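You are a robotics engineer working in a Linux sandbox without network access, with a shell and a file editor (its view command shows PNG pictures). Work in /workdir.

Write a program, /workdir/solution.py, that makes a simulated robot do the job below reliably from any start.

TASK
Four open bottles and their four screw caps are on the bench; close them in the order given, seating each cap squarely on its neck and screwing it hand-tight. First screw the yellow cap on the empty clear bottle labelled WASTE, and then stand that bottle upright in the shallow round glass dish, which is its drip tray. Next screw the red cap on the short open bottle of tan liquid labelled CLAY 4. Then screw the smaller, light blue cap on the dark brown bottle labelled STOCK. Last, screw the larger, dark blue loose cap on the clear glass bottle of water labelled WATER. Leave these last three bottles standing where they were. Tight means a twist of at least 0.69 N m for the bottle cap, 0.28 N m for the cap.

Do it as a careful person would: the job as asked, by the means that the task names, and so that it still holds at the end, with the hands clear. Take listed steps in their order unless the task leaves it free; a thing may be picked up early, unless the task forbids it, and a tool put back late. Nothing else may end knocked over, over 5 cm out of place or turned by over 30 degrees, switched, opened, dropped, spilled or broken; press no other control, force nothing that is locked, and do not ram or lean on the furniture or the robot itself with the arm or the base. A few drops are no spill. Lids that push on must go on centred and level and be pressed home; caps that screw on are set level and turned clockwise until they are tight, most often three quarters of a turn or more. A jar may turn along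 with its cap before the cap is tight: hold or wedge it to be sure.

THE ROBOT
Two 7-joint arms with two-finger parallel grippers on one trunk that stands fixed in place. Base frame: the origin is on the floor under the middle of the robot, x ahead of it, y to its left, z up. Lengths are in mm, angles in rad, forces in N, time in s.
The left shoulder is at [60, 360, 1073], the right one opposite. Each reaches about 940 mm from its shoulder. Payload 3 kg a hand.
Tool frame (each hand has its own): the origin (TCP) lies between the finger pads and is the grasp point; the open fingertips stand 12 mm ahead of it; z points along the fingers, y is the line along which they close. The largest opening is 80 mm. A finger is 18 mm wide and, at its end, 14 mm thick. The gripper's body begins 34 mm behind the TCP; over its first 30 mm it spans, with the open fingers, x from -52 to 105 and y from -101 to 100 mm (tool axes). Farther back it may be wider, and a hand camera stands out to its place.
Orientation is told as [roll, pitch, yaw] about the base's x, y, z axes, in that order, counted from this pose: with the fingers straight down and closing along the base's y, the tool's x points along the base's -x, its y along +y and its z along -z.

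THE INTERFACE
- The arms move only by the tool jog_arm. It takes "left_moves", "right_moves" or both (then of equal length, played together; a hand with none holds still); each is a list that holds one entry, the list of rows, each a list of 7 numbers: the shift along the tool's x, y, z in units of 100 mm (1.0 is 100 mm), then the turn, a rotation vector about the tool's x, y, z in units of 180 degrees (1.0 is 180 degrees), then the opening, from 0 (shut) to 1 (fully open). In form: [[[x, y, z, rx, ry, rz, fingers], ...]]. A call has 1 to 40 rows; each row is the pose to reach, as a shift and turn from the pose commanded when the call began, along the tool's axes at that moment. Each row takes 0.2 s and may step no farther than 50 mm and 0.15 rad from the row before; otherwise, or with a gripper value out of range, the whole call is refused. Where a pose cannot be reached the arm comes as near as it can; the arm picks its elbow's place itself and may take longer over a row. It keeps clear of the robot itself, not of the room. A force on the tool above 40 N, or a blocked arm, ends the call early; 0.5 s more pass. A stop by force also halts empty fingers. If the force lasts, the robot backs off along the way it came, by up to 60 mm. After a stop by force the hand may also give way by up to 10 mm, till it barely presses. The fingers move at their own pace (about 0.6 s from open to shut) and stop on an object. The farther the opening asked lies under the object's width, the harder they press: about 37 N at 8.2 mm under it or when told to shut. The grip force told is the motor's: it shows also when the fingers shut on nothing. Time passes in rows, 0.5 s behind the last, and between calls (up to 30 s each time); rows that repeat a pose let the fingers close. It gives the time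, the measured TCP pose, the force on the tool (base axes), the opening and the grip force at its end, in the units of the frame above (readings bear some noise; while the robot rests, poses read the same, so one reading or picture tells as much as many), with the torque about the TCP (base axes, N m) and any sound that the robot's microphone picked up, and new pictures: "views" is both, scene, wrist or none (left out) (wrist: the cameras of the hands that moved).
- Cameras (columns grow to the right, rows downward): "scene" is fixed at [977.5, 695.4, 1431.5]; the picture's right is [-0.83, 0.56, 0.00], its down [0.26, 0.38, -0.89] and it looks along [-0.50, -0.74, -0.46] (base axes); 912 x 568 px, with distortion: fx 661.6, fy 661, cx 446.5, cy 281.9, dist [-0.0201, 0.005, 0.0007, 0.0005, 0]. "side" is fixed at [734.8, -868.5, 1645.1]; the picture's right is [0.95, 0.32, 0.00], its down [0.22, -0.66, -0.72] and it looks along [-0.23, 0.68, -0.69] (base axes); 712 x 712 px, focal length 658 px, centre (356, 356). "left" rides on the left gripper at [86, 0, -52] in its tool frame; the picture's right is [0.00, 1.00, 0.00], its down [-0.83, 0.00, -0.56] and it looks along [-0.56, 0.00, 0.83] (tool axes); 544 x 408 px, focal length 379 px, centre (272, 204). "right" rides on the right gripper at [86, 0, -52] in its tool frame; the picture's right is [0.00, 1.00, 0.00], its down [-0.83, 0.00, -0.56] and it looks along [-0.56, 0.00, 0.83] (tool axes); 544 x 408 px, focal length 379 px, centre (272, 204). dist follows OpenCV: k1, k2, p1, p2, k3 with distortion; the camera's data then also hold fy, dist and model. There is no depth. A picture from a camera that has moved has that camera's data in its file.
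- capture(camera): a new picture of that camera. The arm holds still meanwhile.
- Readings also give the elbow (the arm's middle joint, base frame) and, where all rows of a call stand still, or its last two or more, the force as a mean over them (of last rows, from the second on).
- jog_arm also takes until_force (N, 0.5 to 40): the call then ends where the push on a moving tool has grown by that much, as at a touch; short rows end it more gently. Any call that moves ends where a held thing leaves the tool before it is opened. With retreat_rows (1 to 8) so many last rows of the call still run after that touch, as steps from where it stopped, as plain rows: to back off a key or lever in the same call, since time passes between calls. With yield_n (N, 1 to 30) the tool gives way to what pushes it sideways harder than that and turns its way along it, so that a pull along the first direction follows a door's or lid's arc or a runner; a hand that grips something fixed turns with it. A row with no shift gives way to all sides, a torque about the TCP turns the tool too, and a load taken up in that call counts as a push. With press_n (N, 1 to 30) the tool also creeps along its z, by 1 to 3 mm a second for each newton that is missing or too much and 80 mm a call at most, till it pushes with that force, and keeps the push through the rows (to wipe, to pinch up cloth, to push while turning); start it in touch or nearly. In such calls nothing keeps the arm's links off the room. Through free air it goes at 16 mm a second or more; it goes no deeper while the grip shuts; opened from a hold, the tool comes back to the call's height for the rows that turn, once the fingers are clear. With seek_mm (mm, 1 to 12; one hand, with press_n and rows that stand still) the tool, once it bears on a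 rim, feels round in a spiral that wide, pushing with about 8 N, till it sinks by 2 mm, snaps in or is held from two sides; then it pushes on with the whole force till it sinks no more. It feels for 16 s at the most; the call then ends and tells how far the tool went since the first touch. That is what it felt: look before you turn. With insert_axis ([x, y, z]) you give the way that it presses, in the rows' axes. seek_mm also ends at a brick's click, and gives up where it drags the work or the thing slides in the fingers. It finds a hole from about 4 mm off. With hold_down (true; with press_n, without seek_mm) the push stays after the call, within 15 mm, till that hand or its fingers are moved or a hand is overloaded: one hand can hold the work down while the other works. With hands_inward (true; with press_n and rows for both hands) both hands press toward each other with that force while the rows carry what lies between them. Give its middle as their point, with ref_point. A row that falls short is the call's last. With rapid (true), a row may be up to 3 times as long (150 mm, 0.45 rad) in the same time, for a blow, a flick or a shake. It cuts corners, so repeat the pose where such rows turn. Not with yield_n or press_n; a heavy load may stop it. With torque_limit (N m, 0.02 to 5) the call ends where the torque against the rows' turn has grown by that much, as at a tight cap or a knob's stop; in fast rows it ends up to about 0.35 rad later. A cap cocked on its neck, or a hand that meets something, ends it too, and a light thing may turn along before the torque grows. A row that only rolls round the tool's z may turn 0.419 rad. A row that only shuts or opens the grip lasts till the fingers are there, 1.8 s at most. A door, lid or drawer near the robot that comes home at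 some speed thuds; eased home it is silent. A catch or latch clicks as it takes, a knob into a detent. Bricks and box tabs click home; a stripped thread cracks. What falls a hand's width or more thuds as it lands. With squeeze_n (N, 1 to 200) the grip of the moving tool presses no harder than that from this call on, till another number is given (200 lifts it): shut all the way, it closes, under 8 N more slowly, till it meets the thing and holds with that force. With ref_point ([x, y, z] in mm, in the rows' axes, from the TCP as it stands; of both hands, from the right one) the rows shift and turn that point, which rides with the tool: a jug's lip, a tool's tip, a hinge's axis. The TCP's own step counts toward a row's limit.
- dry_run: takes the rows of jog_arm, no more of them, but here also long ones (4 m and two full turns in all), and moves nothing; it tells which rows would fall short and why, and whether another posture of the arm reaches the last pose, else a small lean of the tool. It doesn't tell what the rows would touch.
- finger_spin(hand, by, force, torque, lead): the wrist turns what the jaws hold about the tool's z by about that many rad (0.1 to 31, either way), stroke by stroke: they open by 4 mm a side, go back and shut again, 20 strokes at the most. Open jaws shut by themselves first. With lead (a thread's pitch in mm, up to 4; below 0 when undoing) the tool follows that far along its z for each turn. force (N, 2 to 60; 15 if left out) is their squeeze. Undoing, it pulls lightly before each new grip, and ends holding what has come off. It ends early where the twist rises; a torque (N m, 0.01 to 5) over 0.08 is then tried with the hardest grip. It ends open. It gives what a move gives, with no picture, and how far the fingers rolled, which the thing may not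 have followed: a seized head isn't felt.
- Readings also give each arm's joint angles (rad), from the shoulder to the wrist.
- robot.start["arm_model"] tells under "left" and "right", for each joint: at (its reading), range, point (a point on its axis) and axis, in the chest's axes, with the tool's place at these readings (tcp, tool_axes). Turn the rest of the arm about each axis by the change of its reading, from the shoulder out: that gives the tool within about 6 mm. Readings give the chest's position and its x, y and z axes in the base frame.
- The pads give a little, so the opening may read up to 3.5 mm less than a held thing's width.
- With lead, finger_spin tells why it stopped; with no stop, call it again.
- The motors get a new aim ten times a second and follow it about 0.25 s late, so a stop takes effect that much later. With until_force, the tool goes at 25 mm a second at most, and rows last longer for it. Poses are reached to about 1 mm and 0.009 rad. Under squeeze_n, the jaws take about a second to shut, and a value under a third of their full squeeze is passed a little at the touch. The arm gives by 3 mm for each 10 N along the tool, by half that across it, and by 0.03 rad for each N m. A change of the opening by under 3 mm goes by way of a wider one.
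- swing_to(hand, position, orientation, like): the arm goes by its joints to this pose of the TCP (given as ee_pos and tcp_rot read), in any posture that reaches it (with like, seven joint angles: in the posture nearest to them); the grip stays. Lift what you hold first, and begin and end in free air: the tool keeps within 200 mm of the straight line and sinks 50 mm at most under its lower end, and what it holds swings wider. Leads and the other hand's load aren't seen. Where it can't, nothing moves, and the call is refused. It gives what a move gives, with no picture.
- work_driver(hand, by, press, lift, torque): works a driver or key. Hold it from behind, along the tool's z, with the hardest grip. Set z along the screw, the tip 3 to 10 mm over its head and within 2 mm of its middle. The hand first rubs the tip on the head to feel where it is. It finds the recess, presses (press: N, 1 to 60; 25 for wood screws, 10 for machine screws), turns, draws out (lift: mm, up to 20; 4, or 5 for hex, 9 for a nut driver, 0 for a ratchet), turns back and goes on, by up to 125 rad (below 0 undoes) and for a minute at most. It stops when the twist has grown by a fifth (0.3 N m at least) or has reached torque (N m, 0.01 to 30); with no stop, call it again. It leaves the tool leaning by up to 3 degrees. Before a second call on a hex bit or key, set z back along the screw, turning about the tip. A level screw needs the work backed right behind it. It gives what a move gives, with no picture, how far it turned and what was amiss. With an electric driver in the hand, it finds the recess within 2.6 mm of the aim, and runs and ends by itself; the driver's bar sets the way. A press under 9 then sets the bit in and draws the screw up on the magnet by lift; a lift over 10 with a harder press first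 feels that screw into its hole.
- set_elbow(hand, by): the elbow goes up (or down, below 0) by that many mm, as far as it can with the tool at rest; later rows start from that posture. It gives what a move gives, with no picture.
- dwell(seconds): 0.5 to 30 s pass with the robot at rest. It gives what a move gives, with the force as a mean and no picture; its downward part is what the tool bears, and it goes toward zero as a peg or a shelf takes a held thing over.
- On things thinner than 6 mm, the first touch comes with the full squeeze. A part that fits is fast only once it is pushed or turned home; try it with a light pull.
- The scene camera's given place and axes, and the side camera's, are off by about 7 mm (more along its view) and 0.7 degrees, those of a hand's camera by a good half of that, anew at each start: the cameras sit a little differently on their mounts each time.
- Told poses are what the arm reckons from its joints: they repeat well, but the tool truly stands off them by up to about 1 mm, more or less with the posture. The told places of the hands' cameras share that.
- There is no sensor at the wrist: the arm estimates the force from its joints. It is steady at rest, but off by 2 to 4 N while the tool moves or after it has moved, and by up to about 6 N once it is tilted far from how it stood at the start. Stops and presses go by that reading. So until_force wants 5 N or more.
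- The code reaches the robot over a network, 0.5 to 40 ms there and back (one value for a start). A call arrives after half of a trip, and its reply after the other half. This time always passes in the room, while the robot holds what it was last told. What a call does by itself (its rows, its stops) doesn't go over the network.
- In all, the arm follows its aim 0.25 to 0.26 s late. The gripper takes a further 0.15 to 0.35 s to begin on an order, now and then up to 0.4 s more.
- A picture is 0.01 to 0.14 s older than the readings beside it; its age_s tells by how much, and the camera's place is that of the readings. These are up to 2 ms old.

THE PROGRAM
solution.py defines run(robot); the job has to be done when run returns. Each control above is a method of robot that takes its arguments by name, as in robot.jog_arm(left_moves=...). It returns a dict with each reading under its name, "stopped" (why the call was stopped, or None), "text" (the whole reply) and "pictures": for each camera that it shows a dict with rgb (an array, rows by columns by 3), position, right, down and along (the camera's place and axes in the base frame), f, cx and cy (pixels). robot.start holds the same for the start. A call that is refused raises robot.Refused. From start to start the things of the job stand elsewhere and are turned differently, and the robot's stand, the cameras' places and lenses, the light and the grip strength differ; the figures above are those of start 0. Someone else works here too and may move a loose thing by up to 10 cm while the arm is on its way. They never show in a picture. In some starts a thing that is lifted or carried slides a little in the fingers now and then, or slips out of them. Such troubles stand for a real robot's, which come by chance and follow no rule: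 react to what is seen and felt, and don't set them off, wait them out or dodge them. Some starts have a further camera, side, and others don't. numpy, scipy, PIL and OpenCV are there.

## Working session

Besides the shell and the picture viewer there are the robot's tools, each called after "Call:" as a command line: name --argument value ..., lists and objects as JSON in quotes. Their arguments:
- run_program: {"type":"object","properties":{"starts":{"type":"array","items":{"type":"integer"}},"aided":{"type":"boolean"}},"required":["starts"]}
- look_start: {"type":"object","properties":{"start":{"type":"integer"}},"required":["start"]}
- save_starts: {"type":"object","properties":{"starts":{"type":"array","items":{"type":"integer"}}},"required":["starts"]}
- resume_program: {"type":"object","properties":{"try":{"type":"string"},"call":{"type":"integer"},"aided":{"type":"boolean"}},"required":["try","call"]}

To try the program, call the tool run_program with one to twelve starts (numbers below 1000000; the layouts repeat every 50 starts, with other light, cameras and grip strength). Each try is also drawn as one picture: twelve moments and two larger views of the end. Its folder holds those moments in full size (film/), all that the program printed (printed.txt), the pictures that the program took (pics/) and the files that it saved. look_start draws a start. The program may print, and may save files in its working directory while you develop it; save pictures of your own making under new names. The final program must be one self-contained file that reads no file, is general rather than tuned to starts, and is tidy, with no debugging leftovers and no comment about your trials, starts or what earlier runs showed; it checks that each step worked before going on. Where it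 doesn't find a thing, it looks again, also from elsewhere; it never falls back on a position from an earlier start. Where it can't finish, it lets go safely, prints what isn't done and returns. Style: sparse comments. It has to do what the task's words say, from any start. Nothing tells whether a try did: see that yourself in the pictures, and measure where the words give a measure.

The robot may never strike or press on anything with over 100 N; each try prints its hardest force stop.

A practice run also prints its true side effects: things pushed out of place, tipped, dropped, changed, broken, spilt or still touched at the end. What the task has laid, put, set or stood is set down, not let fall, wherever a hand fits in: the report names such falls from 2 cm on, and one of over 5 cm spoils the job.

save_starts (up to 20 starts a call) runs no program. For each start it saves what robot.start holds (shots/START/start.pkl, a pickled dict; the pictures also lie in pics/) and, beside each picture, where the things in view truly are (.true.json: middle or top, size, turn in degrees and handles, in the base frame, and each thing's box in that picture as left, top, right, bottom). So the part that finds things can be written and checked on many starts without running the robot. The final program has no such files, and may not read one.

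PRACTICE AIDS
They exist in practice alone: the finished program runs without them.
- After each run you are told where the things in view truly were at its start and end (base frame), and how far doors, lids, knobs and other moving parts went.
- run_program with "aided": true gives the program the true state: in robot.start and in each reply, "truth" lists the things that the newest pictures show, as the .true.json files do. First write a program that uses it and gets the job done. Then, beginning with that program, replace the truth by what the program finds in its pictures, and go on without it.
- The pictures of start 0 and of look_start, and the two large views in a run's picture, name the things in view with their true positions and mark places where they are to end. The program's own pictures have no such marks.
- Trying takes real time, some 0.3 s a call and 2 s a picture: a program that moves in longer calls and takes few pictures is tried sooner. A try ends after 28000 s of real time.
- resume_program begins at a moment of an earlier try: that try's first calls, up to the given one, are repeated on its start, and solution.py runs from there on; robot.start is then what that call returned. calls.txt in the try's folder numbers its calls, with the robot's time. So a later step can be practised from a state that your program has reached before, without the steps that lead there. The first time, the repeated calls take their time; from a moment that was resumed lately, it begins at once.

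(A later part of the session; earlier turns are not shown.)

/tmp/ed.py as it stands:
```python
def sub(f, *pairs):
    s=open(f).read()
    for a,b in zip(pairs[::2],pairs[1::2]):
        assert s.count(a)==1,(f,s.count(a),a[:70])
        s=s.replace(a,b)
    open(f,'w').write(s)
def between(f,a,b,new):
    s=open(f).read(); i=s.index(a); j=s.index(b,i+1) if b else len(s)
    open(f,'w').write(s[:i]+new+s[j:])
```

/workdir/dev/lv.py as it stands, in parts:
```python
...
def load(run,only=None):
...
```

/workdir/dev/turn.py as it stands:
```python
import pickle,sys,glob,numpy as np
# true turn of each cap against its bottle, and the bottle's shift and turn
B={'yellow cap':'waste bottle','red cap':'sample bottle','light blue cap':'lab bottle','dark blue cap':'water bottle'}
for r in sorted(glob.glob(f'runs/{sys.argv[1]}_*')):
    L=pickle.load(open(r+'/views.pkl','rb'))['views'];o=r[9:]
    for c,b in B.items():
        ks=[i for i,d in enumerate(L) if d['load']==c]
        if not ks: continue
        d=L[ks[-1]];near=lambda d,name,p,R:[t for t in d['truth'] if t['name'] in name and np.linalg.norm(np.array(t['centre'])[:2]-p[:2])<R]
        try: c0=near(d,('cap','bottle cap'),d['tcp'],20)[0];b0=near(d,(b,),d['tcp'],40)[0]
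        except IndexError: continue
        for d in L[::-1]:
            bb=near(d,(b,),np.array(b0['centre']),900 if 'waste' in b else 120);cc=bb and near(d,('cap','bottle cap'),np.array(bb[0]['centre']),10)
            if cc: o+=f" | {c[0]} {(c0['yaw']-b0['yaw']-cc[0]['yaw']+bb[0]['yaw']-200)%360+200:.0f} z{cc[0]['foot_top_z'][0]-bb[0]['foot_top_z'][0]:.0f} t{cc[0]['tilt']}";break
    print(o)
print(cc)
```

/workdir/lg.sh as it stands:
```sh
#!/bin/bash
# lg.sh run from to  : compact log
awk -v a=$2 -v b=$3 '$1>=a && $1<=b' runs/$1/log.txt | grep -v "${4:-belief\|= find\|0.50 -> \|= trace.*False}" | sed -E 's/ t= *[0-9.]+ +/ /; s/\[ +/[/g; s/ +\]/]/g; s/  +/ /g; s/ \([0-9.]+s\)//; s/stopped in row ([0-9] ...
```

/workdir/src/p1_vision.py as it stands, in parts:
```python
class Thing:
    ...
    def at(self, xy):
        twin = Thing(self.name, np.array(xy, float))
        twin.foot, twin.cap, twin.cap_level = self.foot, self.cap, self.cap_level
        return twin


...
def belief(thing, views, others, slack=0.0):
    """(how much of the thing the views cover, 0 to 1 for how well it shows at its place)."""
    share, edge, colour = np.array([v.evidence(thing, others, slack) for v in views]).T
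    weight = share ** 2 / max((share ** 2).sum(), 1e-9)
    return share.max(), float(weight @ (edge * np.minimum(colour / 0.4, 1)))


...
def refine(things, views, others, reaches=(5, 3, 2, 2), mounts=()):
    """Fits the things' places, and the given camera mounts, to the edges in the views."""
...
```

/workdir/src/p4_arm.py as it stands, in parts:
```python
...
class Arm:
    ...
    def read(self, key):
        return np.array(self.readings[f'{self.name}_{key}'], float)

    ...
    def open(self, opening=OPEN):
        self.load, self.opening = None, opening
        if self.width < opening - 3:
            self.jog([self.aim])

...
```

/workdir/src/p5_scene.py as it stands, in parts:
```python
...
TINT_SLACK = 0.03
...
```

```bash
cd /workdir && for r in runs/018_*; do echo "== $r"; grep -h -B4 "best_level.*(0.00, 14.00)" $r/log.txt | grep -E "TRUE (waste|water|lab|sample)|best_level|views" | sed -E 's/ t= *[0-9.]+ +/ /; s/.*F=(\[[^]]*\]).*/F\1/; s/.*TRUE ([a-z]+) bottle \(.*\) [-0-9.]+ ([0-9]+) \[([0-9.]+).*/ \1 tilt\2 foot\3/; s/^ *([0-9]+) .*best_level.*\^([0-9.]+), ([0-9.]+)\).*/ n\1 -> \2 \3@/' | tr -d '\n' | tr '@' '\n' | sed -E 's/ +/ /g'; grep COCK $r/printed.txt | tr '\n' ';'; echo; done
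```

```text
== runs/018_start128
F[-1.2 0.3 -2.7] waste tilt1 foot913.0 n65 -> 14.0 0.76
F[-1.4 0.7 -0.2] sample tilt0 foot900.0 n170 -> 0.0 0.79
COCK 49 yellow cap 6.4;COCK 150 red cap 9.9;
== runs/018_start64
F[ 0.3 -0.1 -1.1] waste tilt0 foot914.0 n62 -> 14.0 0.92
F[-2.1 -0.6 -3.9] sample tilt1 foot913.0 n178 -> 14.0 0.67
F[ 2.2 -0.6 -3.5] lab tilt0 foot913.0 n296 -> 14.0 0.93
F[-0.1 -0.4 -6.2] water tilt1 foot913.0 n378 -> 14.0 0.68
COCK 164 red cap 6.9;
== runs/018_start65
F[0.4 2. 0.4] waste tilt1 foot900.0 n65 -> 0.0 0.61
F[-0.4 0.3 -3.3] waste tilt1 foot913.0 n99 -> 14.0 0.71
F[ 1.1 -0.9 -1.4] sample tilt0 foot900.0 n205 -> 0.0 0.88
COCK 51 yellow cap 5.7;COCK 179 red cap 8.0;
== runs/018_start66
F[ 0.3 -0.3 -2.3] waste tilt1 foot914.0 n64 -> 14.0 0.88
F[ 1.2 -0.3 -4.8] sample tilt1 foot913.0 n173 -> 14.0 0.77
F[ 1.4 -0.5 -5.4] lab tilt1 foot912.0 n325 -> 14.0 0.67
F[ 0.6 -2.4 -4. ] water tilt0 foot913.0 n467 -> 14.0 0.90
COCK 51 yellow cap 4.7;COCK 279 light blue cap 8.3;COCK 304 light blue cap 6.9;
== runs/018_start67
F[-0.2 -0.5 -2.7] waste tilt0 foot914.0 n61 -> 14.0 0.68
F[-0.2 0.6 -3.6] sample tilt1 foot913.0 n159 -> 0.0 0.46

== runs/018_start68
F[ 0.2 -0.5 -3.4] waste tilt0 foot914.0 n76 -> 14.0 0.88
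F[ 1.6 -0.8 -4.2] sample tilt0 foot913.0 n196 -> 14.0 0.86
F[ 0.9 0.3 -4.3] lab tilt0 foot914.0 n312 -> 14.0 0.84
F[-0.7 -0.6 -4. ] water tilt0 foot914.0 n428 -> 14.0 0.86
COCK 45 yellow cap 4.1;COCK 276 light blue cap 6.0;
== runs/018_start69
F[ 0.7 -0.1 -3. ] waste tilt0 foot914.0 n57 -> 14.0 0.89
F[ 0.3 -0.9 -5.5] sample tilt0 foot914.0 n166 -> 14.0 0.83
F[ 0.4 -0.2 -4. ] lab tilt0 foot913.0 n297 -> 14.0 0.97
F[ 0.4 1.9 -4.4] water tilt0 foot913.0 n374 -> 14.0 0.82

== runs/018_start70
F[-0.4 1.9 -1.5] waste tilt0 foot913.0 n59 -> 14.0 0.77
F[-1.7 2.2 -3.8] sample tilt0 foot914.0 n158 -> 14.0 0.89
F[-1. 0.9 -3. ] lab tilt0 foot913.0 n256 -> 14.0 0.95
F[-0.8 1. -5.9] water tilt1 foot913.0 n349 -> 14.0 0.50
COCK 234 light blue cap 5.1;
== runs/018_start71
F[ 1.5 0.7 -2.2] waste tilt1 foot913.0 n63 -> 14.0 0.61
F[-0.6 -0.1 -3.9] sample tilt0 foot913.0 n159 -> 14.0 0.88
F[ 1. -1.7 -3.1] lab tilt1 foot913.0 n233 -> 0.0 0.60
F[-0.5 -1.5 -3.7] lab tilt0 foot914.0 n262 -> 14.0 0.98
F[-0.7 -0.7 -1.3] water tilt0 foot900.0 n333 -> 0.0 0.69
F[-2. -1.8 -4.2] water tilt1 foot913.0 n362 -> 14.0 0.80
COCK 49 yellow cap 5.7;COCK 318 dark blue cap 8.9;
== runs/018_start72
F[ 0.6 0.2 -2. ] waste tilt1 foot913.0 n63 -> 14.0 0.63
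F[ 1. 1.3 -2.5] sample tilt0 foot914.0 n165 -> 14.0 0.84
F[ 1.4 0. -1.1] lab tilt0 foot914.0 n298 -> 14.0 0.96
F[-2.2 0. -3.9] water tilt0 foot913.0 n382 -> 14.0 0.57
COCK 49 yellow cap 5.0;COCK 148 red cap 7.4;COCK 368 dark blue cap 6.6;
== runs/018_start73
F[ 1. -0.3 -4.6] waste tilt0 foot913.0 n60 -> 14.0 0.83
F[ 0.4 1.9 -4.6] sample tilt0 foot914.0 sample tilt0 foot900.0 n199 -> 14.0 0.51
F[ 1.4 -1.6 1. ] lab tilt0 foot900.0 n310 -> 0.0 0.89
F[-1. -0.4 -4.6] lab tilt1 foot914.0 n344 -> 14.0 0.81
F[ 0. 0. -4.9] water tilt0 foot914.0 n417 -> 14.0 0.87

== runs/018_start77
F[ 1.2 0.1 -5.8] waste tilt2 foot913.0 n63 -> 14.0 0.66
F[ 0.6 -0.4 -6.6] sample tilt1 foot913.0 n172 -> 14.0 0.81
F[ 1.2 1. -2.4] lab tilt0 foot914.0 n244 -> 14.0 0.94
F[ 2.4 1.5 -3.5] water tilt0 foot914.0 n358 -> 14.0 0.90
COCK 49 yellow cap 6.2;
```

```bash
cd /workdir && W=200 ./lg.sh 018_start73 288 312; cat > dev/gb4.py <<'E'
exec(open('dev/lv.py').read().split("if __name__")[0])
for run,n,name in (('018_start67',159,'CLAY 4 bottle'),('018_start71',233,'STOCK bottle'),('018_start73',199,'CLAY 4 bottle'),('018_start70',349,'WATER bottle')):
    V,D=load(run,[n]);v=V[n];T=list(v.T.values());b=v.T[name]
    for lev in (0,7,14):
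        t=b.at(b.xy);t.foot=lev;s0=belief(t,[v],T,TINT_SLACK)
        refine([t],[v],T,(6,4,3,2));print(run,lev,np.round(s0,2),t.xy-b.xy,np.round(belief(t,[v],T,TINT_SLACK),2))
E
OMP_NUM_THREADS=1 python3 dev/gb4.py; python3 dev/lv.py 2 018_start67:159 018_start71:233
```

```text
288 l 9 p=[480.7 456.8 1288.8] r=[-0.5 0.2 12.7] F=[1.4 -0.6 -0.7] M=[-0.03 0.19 0.17] w=71.8 g=0.1 q3=0.4
289 l 1 p=[479.1 455.8 1290.2] r=[0.2 0.2 13.1] F=[1.4 0.5 -1.4] M=[-0.19 0.08 0.12] w=71.8 g=0.0 q3=0.4
290 r 18 p=[618.5 -109.5 1085.1] r=[0. 0.1 24.] F=[-0.4 -2.1 -1.1] M=[0.1 0.14 -0.16] w=80.0 g=0.0 q3=0.4
291 r 2 view p=[618.4 -109.8 1085.] r=[0.1 0.1 24.] F=[0.3 -1.3 -0.6] M=[0.05 0.28 -0.17] w=80.0 g=0.1 q3=0.4
291 = confirm light blue cap@[619.37 -110.36]^0.0 view291 -> True light blue cap@[619.54 -111.15]^0.0
291 >> grip right light blue cap@[619.54 -111.15]^0.0 [619.54 -111.15 919.]
292 r 4 uf9 p=[618. -110.5 918.7] r=[0.1 0.1 24.] F=[-0.6 -0.6 0.8] M=[-0.06 -0.15 -0.06] w=72.2 g=0.1 q3=0.4
293 r 1 {'squeeze_n': 200.0} p=[618.6 -111. 918.5] r=[0.1 0.1 24.] F=[-0.8 -1.1 0.1] M=[0.02 -0.11 -0.14] w=46.0 g=42.0 q3=0.4
293 >> seat Stroke(right tilt 0 83..-77) light blue cap@[619.33 -110.67]^0.0 STOCK bottle@[724.31 -76.39]^0.0
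293 >> hover right STOCK bottle@[724.31 -76.39]^0.0 1.45 0.00
294 r 13 p=[723. -75.7 1091.3] r=[0.2 -0.1 83.4] F=[-0.4 -0.3 0.4] M=[-0.21 -0.06 -0.32] w=46.0 g=41.5 q3=0.6
295 r 2 view p=[723.3 -76.1 1090.9] r=[0.2 -0.1 83.2] F=[-1.4 -1. -0.4] M=[-0.04 -0.15 -0.28] w=46.0 g=41.9 q3=0.6
295 TRUE cap (724.0, -75.0, 1085.0) -31.0 0 [1072.0, 1098.0]
295 = confirm STOCK bottle@[724.31 -76.39]^0.0 view295 -> True STOCK bottle@[725.2 -76.99]^0.0
295 = gauge_cap right view295 -> True 
296 r 1 uf9 p=[724.6 -77.7 1068.1] r=[0.2 -0.1 83.2] F=[-0.5 -1.5 0.6] M=[0.03 -0.01 -0.07] w=46.0 g=42.4 q3=0.6
297 r 3 uf6 p=[724.6 -76.8 1059.] r=[0.2 -0.1 83.2] F=[-2. -0.9 0.4] M=[-0.12 -0.31 -0.01] w=46.0 g=41.8 q3=0.6
298 r 1 p=[724.4 -76.4 1058.9] r=[0.2 -0.1 83.2] F=[-1.7 -1. 0.7] M=[-0.09 -0.29 0.] w=46.0 g=42.0 q3=0.6
299 r 16 uf6.0 p=[724.1 -76.7 1054.3] r=[-0.1 0. 83.1] F=[-1. -1.3 0.8] M=[-0.06 -0.04 -0.11] w=46.0 g=42.1 q3=0.6 ['TOUCH 6]
300 r 1 p=[724.1 -77.1 1058.5] r=[-0.1 0. 83.2] F=[-0.7 -1.9 -0.2] M=[0.18 -0.15 -0.18] w=46.0 g=41.8 q3=0.6
301 r 1 p=[723.5 -77.7 1058.2] r=[-0.1 0. 83.2] F=[0.7 -1.7 0.5] M=[0.21 0.03 -0.29] w=46.0 g=42.4 q3=0.6
302 r 15 uf6.0 p=[724.2 -78.2 1039.] r=[0. 0. 83.1] F=[-1. -0.9 -0.4] M=[-0.02 0.1 -0.05] w=46.0 g=42.6 q3=0.5 ['TOUCH 13]
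302 >> start_thread Stroke(right tilt 0 83..-77) light blue cap@[725.12 -78.06]^120.6 STOCK bottle@[725.2 -76.99]^0.0
303 r 1 p=[724.2 -78.2 1039.] r=[0. 0. 83.1] F=[-1.4 -0.7 -0.2] M=[-0.09 0.04 -0.03] w=72.2 g=0.1 q3=0.5
303 >> grip right light blue cap@[725.12 -78.06]^120.6 [725.12 -78.06 1039.63]
304 r 1 uf9 p=[724.9 -77.5 1039.] r=[0. 0. 83.1] F=[-1.7 -0.1 -0.5] M=[-0.07 -0.06 -0.11] w=72.2 g=0.1 q3=0.5
305 r 1 {'squeeze_n': 200.0} p=[724.8 -77.5 1039.4] r=[-0.1 0. 83.1] F=[-1.8 -1.4 -0.9] M=[0.05 0.03 -0.04] w=46.0 g=42.0 q3=0.5
306 r 3 p=[724.7 -77.5 1039.3] r=[-0.2 0. 83.1] F=[-2.2 -1.8 4.8] M=[0. 0.13 -0.09] w=46.0 g=42.0 q3=0.5
307 r 15 p=[726.8 -78. 1038.2] r=[-0.1 -0.2 -36.6] F=[-0.3 1.1 5.3] M=[-0.17 0.12 -0.27] w=46.0 g=42.5 q3=0.2
308 r 1 p=[727.1 -77.9 1038.2] r=[-0.2 -0.1 -36.6] F=[-0.3 1. -0.2] M=[-0.17 0.08 -0.25] w=46.0 g=42.3 q3=0.2
308 >> try_thread right light blue cap@[726.69 -77.65]^119.4 STOCK bottle@[725.12 -78.06]^0.0
309 r 3 p=[726.5 -78.3 1053.4] r=[0. 0.1 -36.6] F=[1.5 -1.7 1.3] M=[0.02 0.17 -0.18] w=44.9 g=41.3 q3=0.2
310 r 2 view p=[726.5 -78.3 1053.4] r=[0. 0. -36.6] F=[1.4 -1.6 1.] M=[0.03 0.16 -0.17] w=44.9 g=41.3 q3=0.2
310 TRUE lab bottle (727.0, -79.0, 968.0) -172.0 0 [900.0, 1036.0]
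310 TRUE cap (727.0, -79.0, 1032.0) -150.0 0 [1019.0, 1045.0]
310 = best_level STOCK bottle@[725.12 -78.06]^0.0 (0.00, 14.00) view310 -> (STOCK bottle@[726.03 -79.74]^0.0, 0.89) 
311 r 11 uf6.0 p=[726.5 -78.5 1053.5] r=[0. 0.1 -36.6] F=[1.3 -1. -2.1] M=[-0.07 0.06 -0.29] w=44.9 g=41.8 q3=0.2 ['TOUCH 3]
311 >> let_go right
312 r 1 p=[726.5 -78.5 1053.5] r=[0. 0.1 -36.6] F=[1.4 -0.1 -0.4] M=[-0.16 0.17 -0.3] w=71.8 g=0.1 q3=0.2
018_start67 0 [0.36 0.46] [-0.01  0.31] [0.36 0.46]
018_start67 7 [0.33 0.6 ] [-0.26  0.31] [0.33 0.63]
018_start67 14 [0.3  0.38] [-0.13  0.95] [0.3 0.4]
018_start71 0 [0.63 0.51] [ 0.66 -0.76] [0.63 0.6 ]
018_start71 7 [0.6  0.63] [ 0.37 -0.17] [0.59 0.66]
018_start71 14 [0.55 0.49] [ 0.2  -0.38] [0.54 0.52]
018_start73 0 [0.36 0.49] [ 0.13 -0.02] [0.37 0.49]
018_start73 7 [0.34 0.46] [-0.22  0.86] [0.35 0.54]
018_start73 14 [0.32 0.48] [0.19 0.36] [0.32 0.51]
018_start70 0 [0.64 0.24] [-0.17 -1.12] [0.64 0.31]
018_start70 7 [0.61 0.36] [-0.06 -1.6 ] [0.6  0.56]
018_start70 14 [0.57 0.47] [-0.36 -0.12] [0.57 0.5 ]
```

View /workdir/v/m.png

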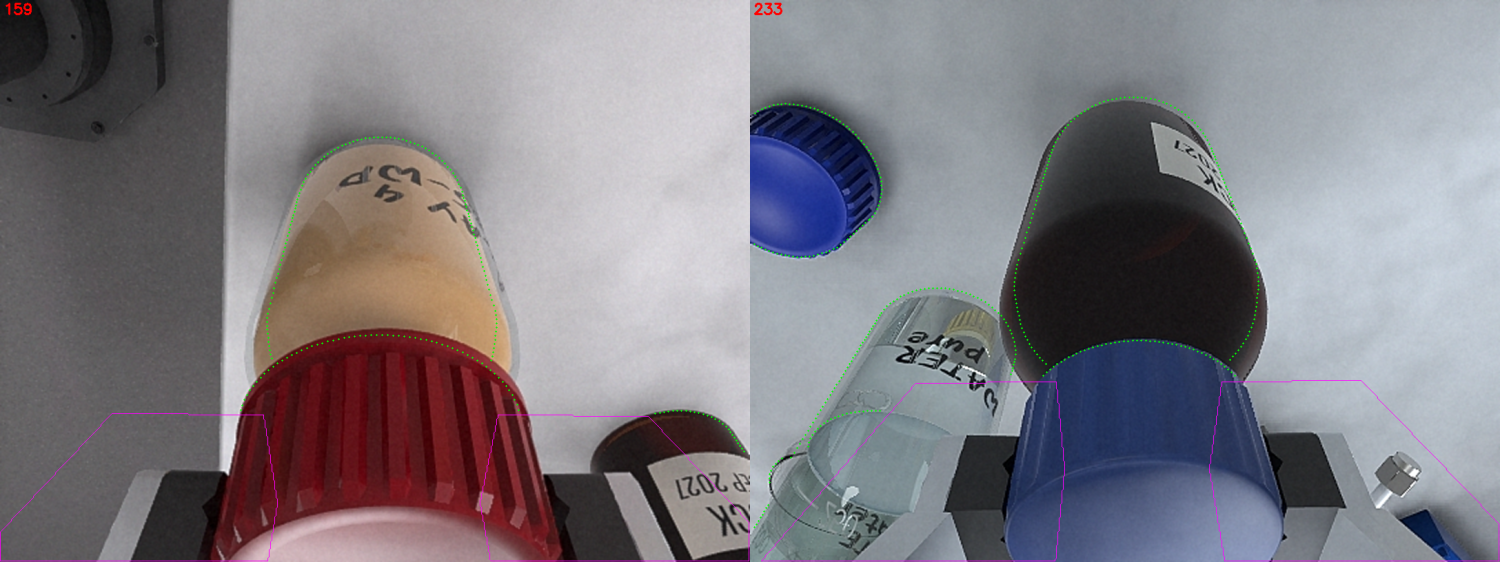

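```bash
cd /workdir && cat src/p3_plan.py; diff <(sed -n '/def start_in_place/,/def carry/p' runs/016_start78/solution.py) <(sed -n '/def start_in_place/,/def carry/p' src/p6_job.py); cat dev/ed.py; grep -c ">> move_into_the_clear" runs/016_*/log.txt runs/018_*/log.txt | tr '\n' ' '
```

```text
def box_points(x, y, z, pitch=8):
    axes = [np.linspace(a, b, int((b - a) / pitch) + 2) for a, b in (x, y, z)]
    points = np.stack(np.meshgrid(*axes, indexing='ij'), -1)
    shell = np.ones(points.shape[:3], bool)
    shell[1:-1, 1:-1, 1:-1] = False
    return points[shell]


CAMERA_PLACE = np.array([86.0, 0.0, -52.0])
CAMERA_AXES = np.array([[0.83, 0, 0.56], [0, 1, 0], [-0.56, 0, 0.83]])
PALM = np.concatenate([
    box_points((-20, 20), (-102, 102), (-55, -34)),
    box_points((-26, 26), (-104, 104), (-125, -55), 13),
    box_points((-33, 33), (-93, 93), (-152, -112), 14),
    box_points((-52, -28), (-17, 17), (-82, -45), 5),
    box_points((-13, 13), (-13, 13), (-13, 13), 4) @ CAMERA_AXES + [94, 0, -65],
    np.linspace((30, 0, -88), (80, 0, -68), 8),
    [(45 * math.cos(a), 45 * math.sin(a), z) for a in np.arange(0, 6.28, 0.314) for z in range(-260, -109, 15)]])
FINGER = np.concatenate([box_points((-9.5, 9.5), (0, 15), (-7, 12)), box_points((-10, 10), (4, 22), (-20, -7)),
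                         box_points((-11, 11), (10, 27), (-34, -20))])

OPEN = 80.0
AJAR = 72.0
BITE = 7.0
FIRST_TURN = math.radians(120)
HOLD_SHORT = 5.0
YAW_STEP = math.radians(10)
TILTS = np.radians([0, -10, 10, -20, 20, -28, 28])
STEEPEST = np.radians([-33, 45])
WRIST_REACH = (215.0, 703.0)

Stroke = namedtuple('Stroke', 'arm tilt first last')
Hold = namedtuple('Hold', 'arm azimuth height standoff posture')
Route = namedtuple('Route', 'arm tilt offset lift path')


def hand_points(tcp, tool, opening=OPEN):
    finger = FINGER + [0, opening / 2, 0]
    return tcp + np.concatenate([PALM, finger, finger * [1, -1, 1]]) @ tool.T


def from_above(yaw, tilt=0.0):
    return Rot.from_euler('xyz', [0, tilt, yaw]).as_matrix() @ TOOL_DOWN


def from_side(azimuth):
    ahead = np.r_[heading(azimuth), 0]
    return np.stack([UP, np.cross(ahead, UP), ahead], 1)


def hold_pose(xy, hold, back=HOLD_SHORT, height=None):
    return above(xy - back * heading(hold.azimuth), height or hold.height), from_side(hold.azimuth)


def hold_way(xy, hold):
    """The poses of a holding hand: high up, where it sees the bottle, down beside it, round it."""
    stations = [(90, 300), (90, 220), (hold.standoff, 205), (hold.standoff, 130), (hold.standoff, hold.height)]
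    return [hold_pose(xy, hold, *station) for station in stations] + [hold_pose(xy, hold)]


def longest_run(flags):
    edges = np.flatnonzero(np.diff(np.r_[0, np.asarray(flags, int), 0])).reshape(-1, 2)
    return max(edges, key=lambda run: run[1] - run[0], default=(0, 0))


class Planner:
    """Chooses grips, holds and routes that keep clear of the things and of the bench's other gear."""

    def __init__(self, arms, bench):
        self.arms, self.bench = arms, bench
        self.obstacles, self.tried = [], []

    def without(self, things, *left_out):
        self.obstacles = [t for t in things if t.name not in [x.name for x in left_out]]
        return self

    def gaps(self, points):
        gap = points[:, 2] - BENCH - self.bench.height[self.bench.grid.index(points)]
        for thing in self.obstacles:
            radial = np.hypot(points[:, 0] - thing.xy[0], points[:, 1] - thing.xy[1])
            for radius, top in thing.cylinders():
                gap = np.minimum(gap, np.maximum(radial - radius, points[:, 2] - BENCH - top))
        return gap

    def clear(self, tcp, tool, opening=OPEN, margin=3.5):
        return self.gaps(hand_points(tcp, tool, opening)).min() >= margin

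    def stroke(self, arm, xy, height, tilt, hold=None):
        """The longest clockwise sweep of a hand that grips from above."""
        yaws = arm.bearing(xy) + arm.yaw_offsets()
        tcp = above(xy, height)
        if hold:
            other = cKDTree(hand_points(*hold_pose(xy, hold)))
            centres, radii = hold.arm.chain.balls(hold.posture[-1])

        def free(yaw):
            tool = from_above(yaw, tilt)
            if not (arm.reaches(tcp, tool) and arm.reaches(tcp + 45 * UP, tool, 8) and self.clear(tcp, tool, AJAR)):
                return False
            if not hold:
                return True
            posture = arm.natural(tcp, tool)
            if posture is None or other.query(hand_points(tcp, tool), distance_upper_bound=9)[0].min() < 8:
                return False
            own, sizes = arm.chain.balls(posture)
            return (np.linalg.norm(own[:, None] - centres, axis=2) - sizes[:, None] - radii).min() > 25

        start, end = longest_run([free(yaw) for yaw in yaws])
        return Stroke(arm, tilt, yaws[end - 1], yaws[start]) if end > start else None

    def best_stroke(self, arms, xy, height, hold=None, least=0.6):
        best, best_worth = None, -math.inf
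        for tilt in TILTS:
            if best_worth >= 2.0 - 4 * abs(tilt):
                break
            for arm in arms:
                stroke = self.stroke(arm, xy, height, tilt, hold)
                if stroke and stroke.first - stroke.last >= least:
                    worth = min(stroke.first - stroke.last, 2.0) - 4 * abs(tilt)
                    if worth > best_worth:
                        best, best_worth = stroke, worth
        return best

    def grip_yaw(self, arm, thing, tilt):
        """The handiest yaw for taking a thing from above, or None."""
        tcp = above(thing.xy, thing.top - BITE)
        worth = {}
        for offset in arm.yaw_offsets():
            yaw = arm.bearing(thing.xy) + offset
            tool = from_above(yaw, tilt)
            if arm.reaches(tcp, tool) and arm.reaches(above(thing.xy, 160), tool, 8):
                points = hand_points(tcp, tool, AJAR)
                gaps = self.gaps(points)
                if gaps.min() >= 3.5 and (abs(tilt) < 0.5 or arm.at_ease(tcp, tool)):
                    worth[yaw] = gaps[gaps < points[:, 2] - BENCH].min(initial=20) - abs(offset)
        return max(worth, key=worth.get, default=None)

    def capping(self, cap, bottle, things):
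        """The yaw for taking a cap and the stroke for starting it on the bottle, or None."""
        height = bottle.kind.height
        for tilt in TILTS:
            for arm in sorted(self.arms, key=lambda arm: max(arm.range_to(cap.xy), arm.range_to(bottle.xy))):
                yaw = self.without(things, cap).grip_yaw(arm, cap, tilt)
                stroke = yaw is not None and self.without(things, cap, bottle).stroke(arm, bottle.xy, height, tilt)
                if stroke and stroke.first - stroke.last > 0.8:
                    first = max(arm.bearing(bottle.xy) + FIRST_TURN / 2, stroke.last + FIRST_TURN)
                    return yaw, stroke._replace(first=min(first, stroke.first))
        return None

    def holds(self, arm, xy):
        """Level grips round a bottle's body, the roomiest first."""
        found = []
        for azimuth in arm.bearing(xy) + np.radians(np.arange(-100, 101, 8)):
            if any(distance(xy, place) < 30 and abs(azimuth - angle) < 0.2 for place, angle in self.tried):
                continue
            for height in (58.0, 68.0):
                hold = Hold(arm, azimuth, height, 0, None)
                tcp, tool = hold_pose(xy, hold)
                if distance(tcp - 207 * tool[:, 2], arm.chain.shoulder) > WRIST_REACH[1]:
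                    break
                room = []
                for back in (HOLD_SHORT, 22, 40, 58):
                    points = hand_points(*hold_pose(xy, hold, back))
                    gaps = self.gaps(points)
                    if gaps.min() < 4.5:
                        break
                    room.append(gaps[gaps < points[:, 2] - BENCH].min(initial=25))
                    hold = hold._replace(standoff=back)
                if len(room) < 2:
                    continue
                postures, margin = self.hold_postures(xy, hold)
                if margin > 0.15:
                    worth = min(room) / 25 + hold.standoff / 58 + 2 * min(margin, 0.5)
                    found.append((worth, hold._replace(posture=postures)))
                break
        return [hold for _, hold in sorted(found, key=lambda pair: -pair[0])]

    def hold_postures(self, xy, hold):
        """Joint angles on the way down and in, and their least margin to the limits."""
        chain, other = hold.arm.chain, next(arm for arm in self.arms if arm is not hold.arm)
        options = [chain.postures(*pose, 120) for pose in hold_way(xy, hold)]
        best = (None, 0.0)
        if not all(len(q) for q, _ in options):
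            return best
        for q, margin in sorted(zip(*options[-1]), key=lambda pair: abs(pair[0][2]))[:8]:
            postures = [q]
            for others, margins in options[-2::-1]:
                steps = np.linalg.norm(others - postures[0], axis=1)
                k = steps.argmin()
                margin = min(margin, margins[k]) if steps[k] < 0.7 else 0
                postures.insert(0, others[k])
            margin = min(margin, q[3] - 0.6, q[5]) - 0.1 * abs(q[2])
            if margin > best[1]:
                centres, radii = chain.balls(q)
                apart = min(other.range_to(centre) - radius for centre, radius in zip(centres, radii)) > 130
                if apart and centres[0, 2] > BENCH + 200 and (self.gaps(centres) - radii)[:-2].min() > 12:
                    best = (postures, margin)
        return best

    def tightening(self, bottle, xy):
        """A hold for one hand and a stroke for the other, with the bottle at xy."""
        height = bottle.top - BITE
        for turner in sorted(self.arms, key=lambda arm: arm.range_to(xy)):
            holder = next(arm for arm in self.arms if arm is not turner)
            if turner.range_to(xy) > 890:
                continue
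            for hold in self.holds(holder, xy)[:4]:
                stroke = self.best_stroke([turner], xy, height, hold)
                if stroke:
                    return hold, stroke
        return None

    def room(self, thing, lift=0.0):
        """For each cell, the gap round a thing whose foot is there at this height."""
        grid = self.bench.grid
        gap = grid.cell * ndimage.distance_transform_edt(self.bench.top & (self.bench.height <= max(lift - 8, 0)))
        gap -= grid.cell / 2
        for other in self.obstacles:
            if other.top > lift - 8:
                gap = np.minimum(gap, np.linalg.norm(grid.xy - other.xy, axis=2) - other.kind.radius)
        return gap - thing.kind.radius

    def spots(self, thing, near, spacing=2):
        """Roomy places on the bare bench, nearest first."""
        grid = self.bench.grid
        places = grid.xy[::spacing, ::spacing][self.room(thing)[::spacing, ::spacing] > 25]
        return places[np.argsort(np.linalg.norm(places - near, axis=1))]

    def path(self, start, goal, room, risky=False):
        """A short way through the cells with room, which prefers wide gaps and shuns risky cells."""
        grid = self.bench.grid
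        toll = np.where(room > 4, 1 + (np.maximum(32 - room, 0) / 9) ** 2 + 4 * risky, math.inf)
        first, last = (tuple(int(i) for i in grid.index(np.asarray(p))) for p in (start, goal))
        for i, j in (first, last):
            patch = toll[i - 1:i + 2, j - 1:j + 2]
            patch[:] = np.minimum(patch, 30)
        queue, came = [(0.0, first, None)], {}
        while queue and last not in came:
            cost, cell, parent = heapq.heappop(queue)
            if cell in came:
                continue
            came[cell] = parent
            for di, dj in ((1, 0), (0, 1), (-1, 0), (0, -1), (1, 1), (1, -1), (-1, 1), (-1, -1)):
                to = (cell[0] + di, cell[1] + dj)
                if to not in came and 0 <= to[0] < grid.shape[0] and 0 <= to[1] < grid.shape[1] and toll[to] < 99:
                    heapq.heappush(queue, (cost + math.hypot(di, dj) * toll[to], to, cell))
        if last not in came:
            return None
        cells = [last]
        while came[cells[-1]]:
            cells.append(came[cells[-1]])
        path = np.array([start] + [grid.xy[c] for c in cells[-2:0:-1]] + [goal])
        for _ in range(3):
            path[1:-1] = (path[:-2] + 2 * path[1:-1] + path[2:]) / 4
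        return path

    def route(self, thing, goal, arms, least_lift=17.0):
        """How one of the arms can carry a thing to the goal, as low and as upright as may be."""
        height = thing.top - BITE
        width = 2 * thing.cylinders()[-1][0]
        for lift in (least_lift, 46.0, 165.0):
            room = self.room(thing, lift)
            for tilt in TILTS:
                for arm in arms:
                    ranges = np.linalg.norm(self.bench.grid.xy - arm.chain.shoulder[:2], axis=2)
                    ends = [arm.range_to(thing.xy), arm.range_to(goal)]
                    path = None
                    for offset in sorted(arm.yaw_offsets(), key=abs):
                        poses = [(above(xy, height), from_above(arm.bearing(xy) + offset, tilt))
                                 for xy in (thing.xy, goal)]
                        if not all(arm.reaches(p, R) and arm.reaches(p + max(lift, 45) * UP, R, 8)
                                   and self.clear(p, R, AJAR) for p, R in poses):
                            continue
                        if path is None:
                            span = (ranges < max(*ends, 740) + 5) & (ranges > min(*ends, 430) - 5)
                            path = self.path(thing.xy, goal, np.where(span, room, 0), self.room(thing) < 0)
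                        if path is None:
                            break
                        if all(self.clear(above(xy, height + lift), from_above(arm.bearing(xy) + offset, tilt), width)
                               for xy in path):
                            return Route(arm, tilt, offset, lift, path)
        return None

    def ferry(self, arm, goal, yaw, height):
        """Poses that bring the cap in the hand to the goal over bare bench, no higher than need be."""
        cap = arm.load
        _, _, level, offset, tilt = arm.station()
        path = self.path(arm.tcp[:2], goal, np.maximum(self.room(cap) - 15, 5))
        turn = yaw - arm.bearing(goal) - offset
        shares = np.linspace(0, 1, len(path) + int(abs(turn) / 0.2))
        path = np.transpose([np.interp(shares, np.linspace(0, 1, len(path)), part) for part in path.T])
        rim = box_points((-28, 28), (-28, 28), (-27, -26))
        level, stops = level + 22, []
        for xy, offset in zip(path, offset + turn * shares):
            while level < max(height, 195):
                tcp, tool = above(xy, level), from_above(arm.bearing(xy) + offset, tilt)
                if self.clear(tcp, tool, arm.width, 14) and self.gaps(tcp + rim).min() > 14:
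                    break
                level += 10
            stops.append((xy, offset, level))
        stops.append((goal, offset, height))
        return [arm.within_reach(arm.bearing(xy), arm.range_to(xy), pair[1][2], offset, tilt)
                for pair in zip(stops, stops[1:]) for xy, offset, _ in pair]

    def fallen_grip(self, tcp, axis):
        """Arm, yaw and tilt for taking a cap across its axis and as squarely as may be, or None."""
        worth = {}
        for arm in self.arms:
            offsets = arm.yaw_offsets()
            if abs(axis[2]) < 0.99:
                first = (math.atan2(axis[1], axis[0]) - arm.bearing(tcp) - offsets[0]) % math.pi
                offsets = np.arange(offsets[0] + first, offsets[-1], math.pi)
            for offset in offsets:
                yaw = arm.bearing(tcp) + offset
                for tilt in np.r_[TILTS, STEEPEST]:
                    tool = from_above(yaw, tilt)
                    if arm.reaches(tcp + 60 * UP, tool) and self.clear(tcp, tool, AJAR) and arm.at_ease(tcp, tool):
                        worth[arm, yaw, tilt] = -tool[:, 2] @ axis - abs(offset) / 200 - arm.range_to(tcp) / 8000
        return max(worth, key=worth.get, default=None)
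5,6c5
<         self.grasp(stroke.arm, cap, stroke.first, stroke.tilt)
<         stroke.arm.touch_down(8)
---
>         self.hover(stroke.arm, cap, stroke.first, stroke.tilt)
31,37c30,39
<         """Gives the cap its first turn, pressing the bottle to the bench."""
<         arm, due = stroke.arm, FIRST_TURN
<         bottle.xy, bottle.cap, bottle.cap_level = cap.xy, cap, bottle.kind.thread - PITCH * due / (2 * math.pi)
<         self.scene.things.remove(cap)
<         arm.load = None
<         while True:
<             angle = min(due, stroke.first - stroke.last)
---
>         """Lets the cap settle squarely on the thread and gives it its first turn, pressing the bottle to the bench."""
>         arm, span = stroke.arm, stroke.first - stroke.last
>         count = math.ceil((FIRST_TURN - 0.35) / span)
>         angle = min(span, FIRST_TURN / count)
>         bottle.xy, cap.astray = cap.xy, True
>         for k in range(count):
>             arm.open(AJAR)
>             if k:
>                 arm.screw(bottle.xy, -angle, pitch=0.0)
>             self.grip(arm, cap, above(bottle.xy, cap.top - BITE))
40c42
<                 break
---
>                 raise Trouble(f'the hand met something while turning the {cap.name}')
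42,47c44,53
<             due -= angle
<             if due < 0.35:
<                 break
<             arm.open(72.0)
<             arm.screw(bottle.xy, -angle, pitch=0.0)
<             arm.shut(grip_width(cap))
---
>         self.try_thread(arm, cap, bottle)
> 
>     def try_thread(self, arm, cap, bottle):
>         """Lifts the cap a little. If the thread has caught, the bottle comes along and its creep can be undone."""
>         arm.follow(arm.shifted(CHECK_LIFT * UP), step=5)
>         twin, score = self.scene.best_level(bottle, (0.0, CHECK_LIFT), arm.look())
>         caught = twin.foot > 0 and score > 0.35
>         if caught:
>             arm.screw(bottle.xy, -CREEP * FIRST_TURN, pitch=0.0)
>         arm.touch_down(CHECK_LIFT + 8)
48a55,58
>         if not caught:
>             raise Trouble(f'the {cap.name} has not caught the thread')
>         bottle.xy, bottle.cap, bottle.cap_level = twin.xy, cap, bottle.kind.thread - PITCH * FIRST_TURN / (2 * math.pi)
>         self.scene.things.remove(cap)
def sub(f, *pairs):
    s=open(f).read()
    for a,b in zip(pairs[::2],pairs[1::2]):
        if s.count(a)!=1: print('NOT APPLIED',f,s.count(a),repr(a[:70])); continue
        s=s.replace(a,b)
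    open(f,'w').write(s)
def between(f,a,b,new):
    s=open(f).read()
    try: i=s.index(a); j=s.index(b,i+1) if b else len(s)
    except ValueError: print('NOT APPLIED',f,a,b); return
    open(f,'w').write(s[:i]+new+s[j:])
runs/016_start25/log.txt:1 runs/016_start26/log.txt:2 runs/016_start29/log.txt:1 runs/016_start50/log.txt:1 runs/016_start52/log.txt:1 runs/016_start56/log.txt:3 runs/016_start58/log.txt:1 runs/016_start60/log.txt:2 runs/016_start61/log.txt:1 runs/016_start62/log.txt:0 runs/016_start63/log.txt:2 runs/016_start78/log.txt:2 runs/018_start128/log.txt:0 runs/018_start64/log.txt:3 runs/018_start65/log.txt:0 runs/018_start66/log.txt:2 runs/018_start67/log.txt:0 runs/018_start68/log.txt:2 runs/018_start69/log.txt:2 runs/018_start70/log.txt:0 runs/018_start71/log.txt:1 runs/018_start72/log.txt:1 runs/018_start73/log.txt:2 runs/018_start77/log.txt:3 
```

```bash
cd /workdir && python3 dev/turn.py 018 | cut -c1-200; cat dev/tw.py; python3 dev/tw.py 018 | tail -20 | cut -c1-200; grep -E "TRUE lab" runs/018_start72/log.txt | cut -c1-120; W=260 ./lg.sh 018_start77 436 448
```

```text
start128 | y 259 z117 t0 | r 360 z90 t0
start64 | y 264 z117 t0 | r 251 z86 t0 | l 314 z116 t0 | d 239 z117 t0
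start65 | y 512 z117 t0 | r 359 z90 t0
start66 | y 260 z117 t0 | r 269 z86 t0 | l 319 z116 t0 | d 240 z117 t0
start67 | y 260 z117 t0 | r 360 z89 t0
start68 | y 252 z117 t0 | r 242 z86 t0 | l 314 z116 t0 | d 237 z117 t0
start69 | y 254 z117 t0 | r 246 z86 t0 | l 321 z116 t0 | d 247 z117 t0
start70 | y 249 z117 t0 | r 256 z86 t0 | l 334 z116 t0 | d 238 z117 t0
start71 | y 248 z117 t0 | r 248 z86 t0 | l 209 z116 t0 | d 236 z117 t0
start72 | y 256 z117 t0 | r 276 z86 t0 | l 320 z116 t0 | d 241 z117 t0
start73 | y 253 z117 t0 | r 241 z86 t0 | l 209 z116 t0 | d 243 z117 t0
start77 | y 242 z117 t0 | r 246 z86 t0 | l 310 z116 t0 | d 242 z117 t0
[{'name': 'bottle cap', 'centre': [737.0, -96.0, 1030.0], 'size': [57.0, 54.0, 26.0], 'yaw': -4.0, 'tilt': 0, 'foot_top_z': [1017.0, 1043.0]}]
import re,sys,glob,numpy as np
# last felt twists before each final opening in turn_home
for f in sorted(glob.glob(f'runs/{sys.argv[1]}_*/log.txt')):
    print(f[5:16], [l.split('TIGHT')[1].strip() for l in open(f) if 'TIGHT' in l])
018_start12 ['[0.58 0.63 0.64 1.15]']
018_start64 ['[0.51 0.6  0.61 1.32]', '[0.37 0.44 0.44 1.23]', '[0.34 0.45 0.6  0.58]', '[0.51 0.82 0.85 1.11]']
018_start65 ['[0.53 0.82 1.04 1.39]']
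018_start66 ['[0.62 0.62 1.03 1.32]', '[0.52 0.52 0.89 1.15]', '[-0.48  0.54  0.54  0.46]', '[0.71 0.69 0.94 1.04]']
018_start67 ['[0.52 0.65 0.74 1.34]']
018_start68 ['[0.65 0.56 0.55 1.21]', '[0.45 0.48 1.02 1.3 ]', '[-0.41  0.5   0.58  0.56]', '[0.74 0.86 0.99 0.99]']
018_start69 ['[0.48 0.46 0.89 1.23]', '[0.55 0.44 0.75 1.33]', '[0.4  0.55 0.4  0.45]', '[0.79 0.82 1.   1.18]']
018_start70 ['[0.58 0.52 0.85 1.5 ]', '[0.57 0.83 1.04 1.23]', '[0.38 0.54 0.5  0.49]', '[0.68 0.69 0.92 1.09]']
018_start71 ['[0.66 0.63 0.55 1.35]', '[0.56 0.65 0.83 1.49]', '[0.39 0.43 0.5  0.66]', '[0.8  0.83 0.98 1.08]']
018_start72 ['[0.42 0.7  0.97 1.23]', '[0.33 0.49 0.92 1.13]', '[0.43 0.4  0.48 0.69]', '[0.66 0.61 1.04 1.04]']
018_start73 ['[0.68 0.81 0.95 1.17]', '[0.33 0.47 0.59 1.24]', '[0.38 0.51 0.37 1.02]', '[0.85 0.87 0.98 1.06]']
018_start77 ['[0.71 0.75 0.8  1.26]', '[0.42 0.29 0.43 1.1 ]', '[0.47 0.44 0.5  0.56]', '[-0.13  0.59  1.08  0.97]']
  3 t=   7.2         TRUE lab bottle (582.0, 114.0, 968.0) 177.0 0 [900.0, 1036.0]
 32 t=  65.2         TRUE lab bottle (663.0, 94.0, 968.0) -179.0 0 [900.0, 1036.0]
298 t= 552.5         TRUE lab bottle (660.0, 92.0, 982.0) 173.0 0 [914.0, 1050.0]
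308 t= 569.6         TRUE lab bottle (661.0, 91.0, 968.0) -173.0 0 [900.0, 1036.0]
358 t= 680.2         TRUE lab bottle (661.0, 92.0, 968.0) -173.0 0 [900.0, 1036.0]
436 l 3 p=[695.5 -97.6 1037.1] r=[0.1 -19.9 -92.6] F=[13.6 -9.3 3.1] M=[0.11 0.25 0.49] w=48.1 g=39.7 q3=0.5 | other F=[-13.6 6.1 3.1] M=[-0.66 -0.5 -0.89] q=[0.27 0.76 0.46 1.17 -0.02 1.08 -1.02]
437 l 3 p=[695.2 -97.6 1037.4] r=[0.2 -20. -95.2] F=[12.5 -9.5 1.5] M=[-0.06 0.3 0.64] w=47.6 g=37.1 q3=0.5 | other F=[-11.6 7. 1.7] M=[-0.53 -0.65 -0.89] q=[0.26 0.77 0.47 1.16 -0.02 1.1 -1.07]
438 l 3 p=[694.7 -97. 1037.5] r=[0.4 -20.2 -97.5] F=[12.7 -11.2 1.1] M=[0.05 -0.03 0.68] w=47.1 g=36.2 q3=0.5 | other F=[-12.6 8.3 1.8] M=[-0.7 -0.45 -1.06] q=[0.26 0.78 0.48 1.15 -0.02 1.11 -1.11]
439 l 3 p=[694.1 -97.8 1037.6] r=[0.4 -20. -99.8] F=[12.7 -10.5 2.9] M=[0. 0.18 0.75] w=46.9 g=35.1 q3=0.5 | other F=[-12.9 7.2 1.8] M=[-0.62 -0.47 -1.12] q=[0.26 0.79 0.49 1.12 -0.03 1.14 -1.14]
440 l 3 p=[691.4 -98.7 1038.4] r=[0.1 -20.1 -104.6] F=[6.3 -10.2 4.7] M=[0. 0.02 -0.25] w=36.8 g=35.4 q3=0.5 | other F=[-6.9 9.2 1.5] M=[-0.38 -0.24 -0.19] q=[0.26 0.81 0.5 1.08 -0.03 1.19 -1.22]
441 l 1 p=[691.5 -98.8 1038.6] r=[0.3 -20.3 -104.7] F=[2.4 -1.6 -0.8] M=[-0.02 0.07 -0.12] w=72.0 g=0.0 q3=0.5 | other F=[-4.8 -0.5 2.] M=[0.24 0.03 -0.36] q=[0.25 0.81 0.51 1.08 -0.03 1.19 -1.22]
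442 l 5 p=[700. -99.2 1035.2] r=[0. -19.9 -66.1] F=[9. -6.4 0.5] M=[-0.12 0.18 -0.41] w=72.5 g=1.1 q3=0.3 | other F=[-7.6 4.4 3.5] M=[-0.51 -0.84 0.03] q=[0.35 0.68 0.34 1.31 -0.03 0.89 -0.55]
443 l 1 {'squeeze_n': 200.0} p=[703.6 -96.8 1035.7] r=[0.4 -19.9 -65.9] F=[18.1 -4.7 -0.3] M=[-0.17 0.14 -0.35] w=43.0 g=41.1 q3=0.3 | other F=[-17.8 4.6 -1.6] M=[-0.55 -0.93 -0.12] q=[0.35 0.68 0.34 1.3 -0.04 0.89 -0.55]
444 l 5 p=[703.6 -96.8 1035.7] r=[0.4 -19.9 -65.9] F=[18.2 -4.8 -0.3] M=[-0.15 0.13 -0.34] w=43.0 g=41.7 q3=0.3 | other F=[-17.8 4.6 -1.4] M=[-0.55 -0.93 -0.1] q=[0.35 0.68 0.34 1.3 -0.04 0.89 -0.55]
444 !! TROUBLE turn_home Trouble('the left fingers shut to 43 mm, not 55 mm')
444 >> recover 
444 >> let_go left
445 l 1 p=[704. -96.6 1035.7] r=[0.2 -20. -65.9] F=[2.9 2.2 1.] M=[-0.17 0.11 -0.31] w=71.8 g=0.0 q3=0.3 | other F=[-0.9 -1.2 -6.3] M=[0.1 0.14 -0.15] q=[0.35 0.68 0.34 1.3 -0.04 0.89 -0.55]
446 l 2 p=[699.9 -97.8 1084.6] r=[-0.1 -19.6 -65.8] F=[0.9 1.7 -1.3] M=[-0.24 0.02 -0.11] w=71.8 g=0.0 q3=0.3 | other F=[-2.2 -0.2 -7.2] M=[0.01 -0.17 -0.23] q=[0.35 0.65 0.34 1.23 -0.03 1. -0.54]
447 l 16 p=[478. 457.1 1290.4] r=[-0.2 0.1 13.2] F=[0.1 -1.7 -1.] M=[0.05 0. 0.04] w=71.8 g=0.0 q3=-0.1 | other F=[-3.1 -0.7 -6.3] M=[-0.25 0.22 -0.13] q=[-0.16 -0.37 -0.05 1.9 -0.02 1.62 0.02]
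447 >> release_hold 
448 r 1 p=[696.7 -92.8 956.8] r=[4.8 90. -116.5] F=[-3.2 -1. -2.8] M=[-0.19 0.17 -0.4] w=80.0 g=0.0 q3=0.8 | other F=[0. -1.6 -1.4] M=[0.12 -0.02 -0.06] q=[-0.52 0.71 0.81 2. 2.03 0.83 0.25]
```

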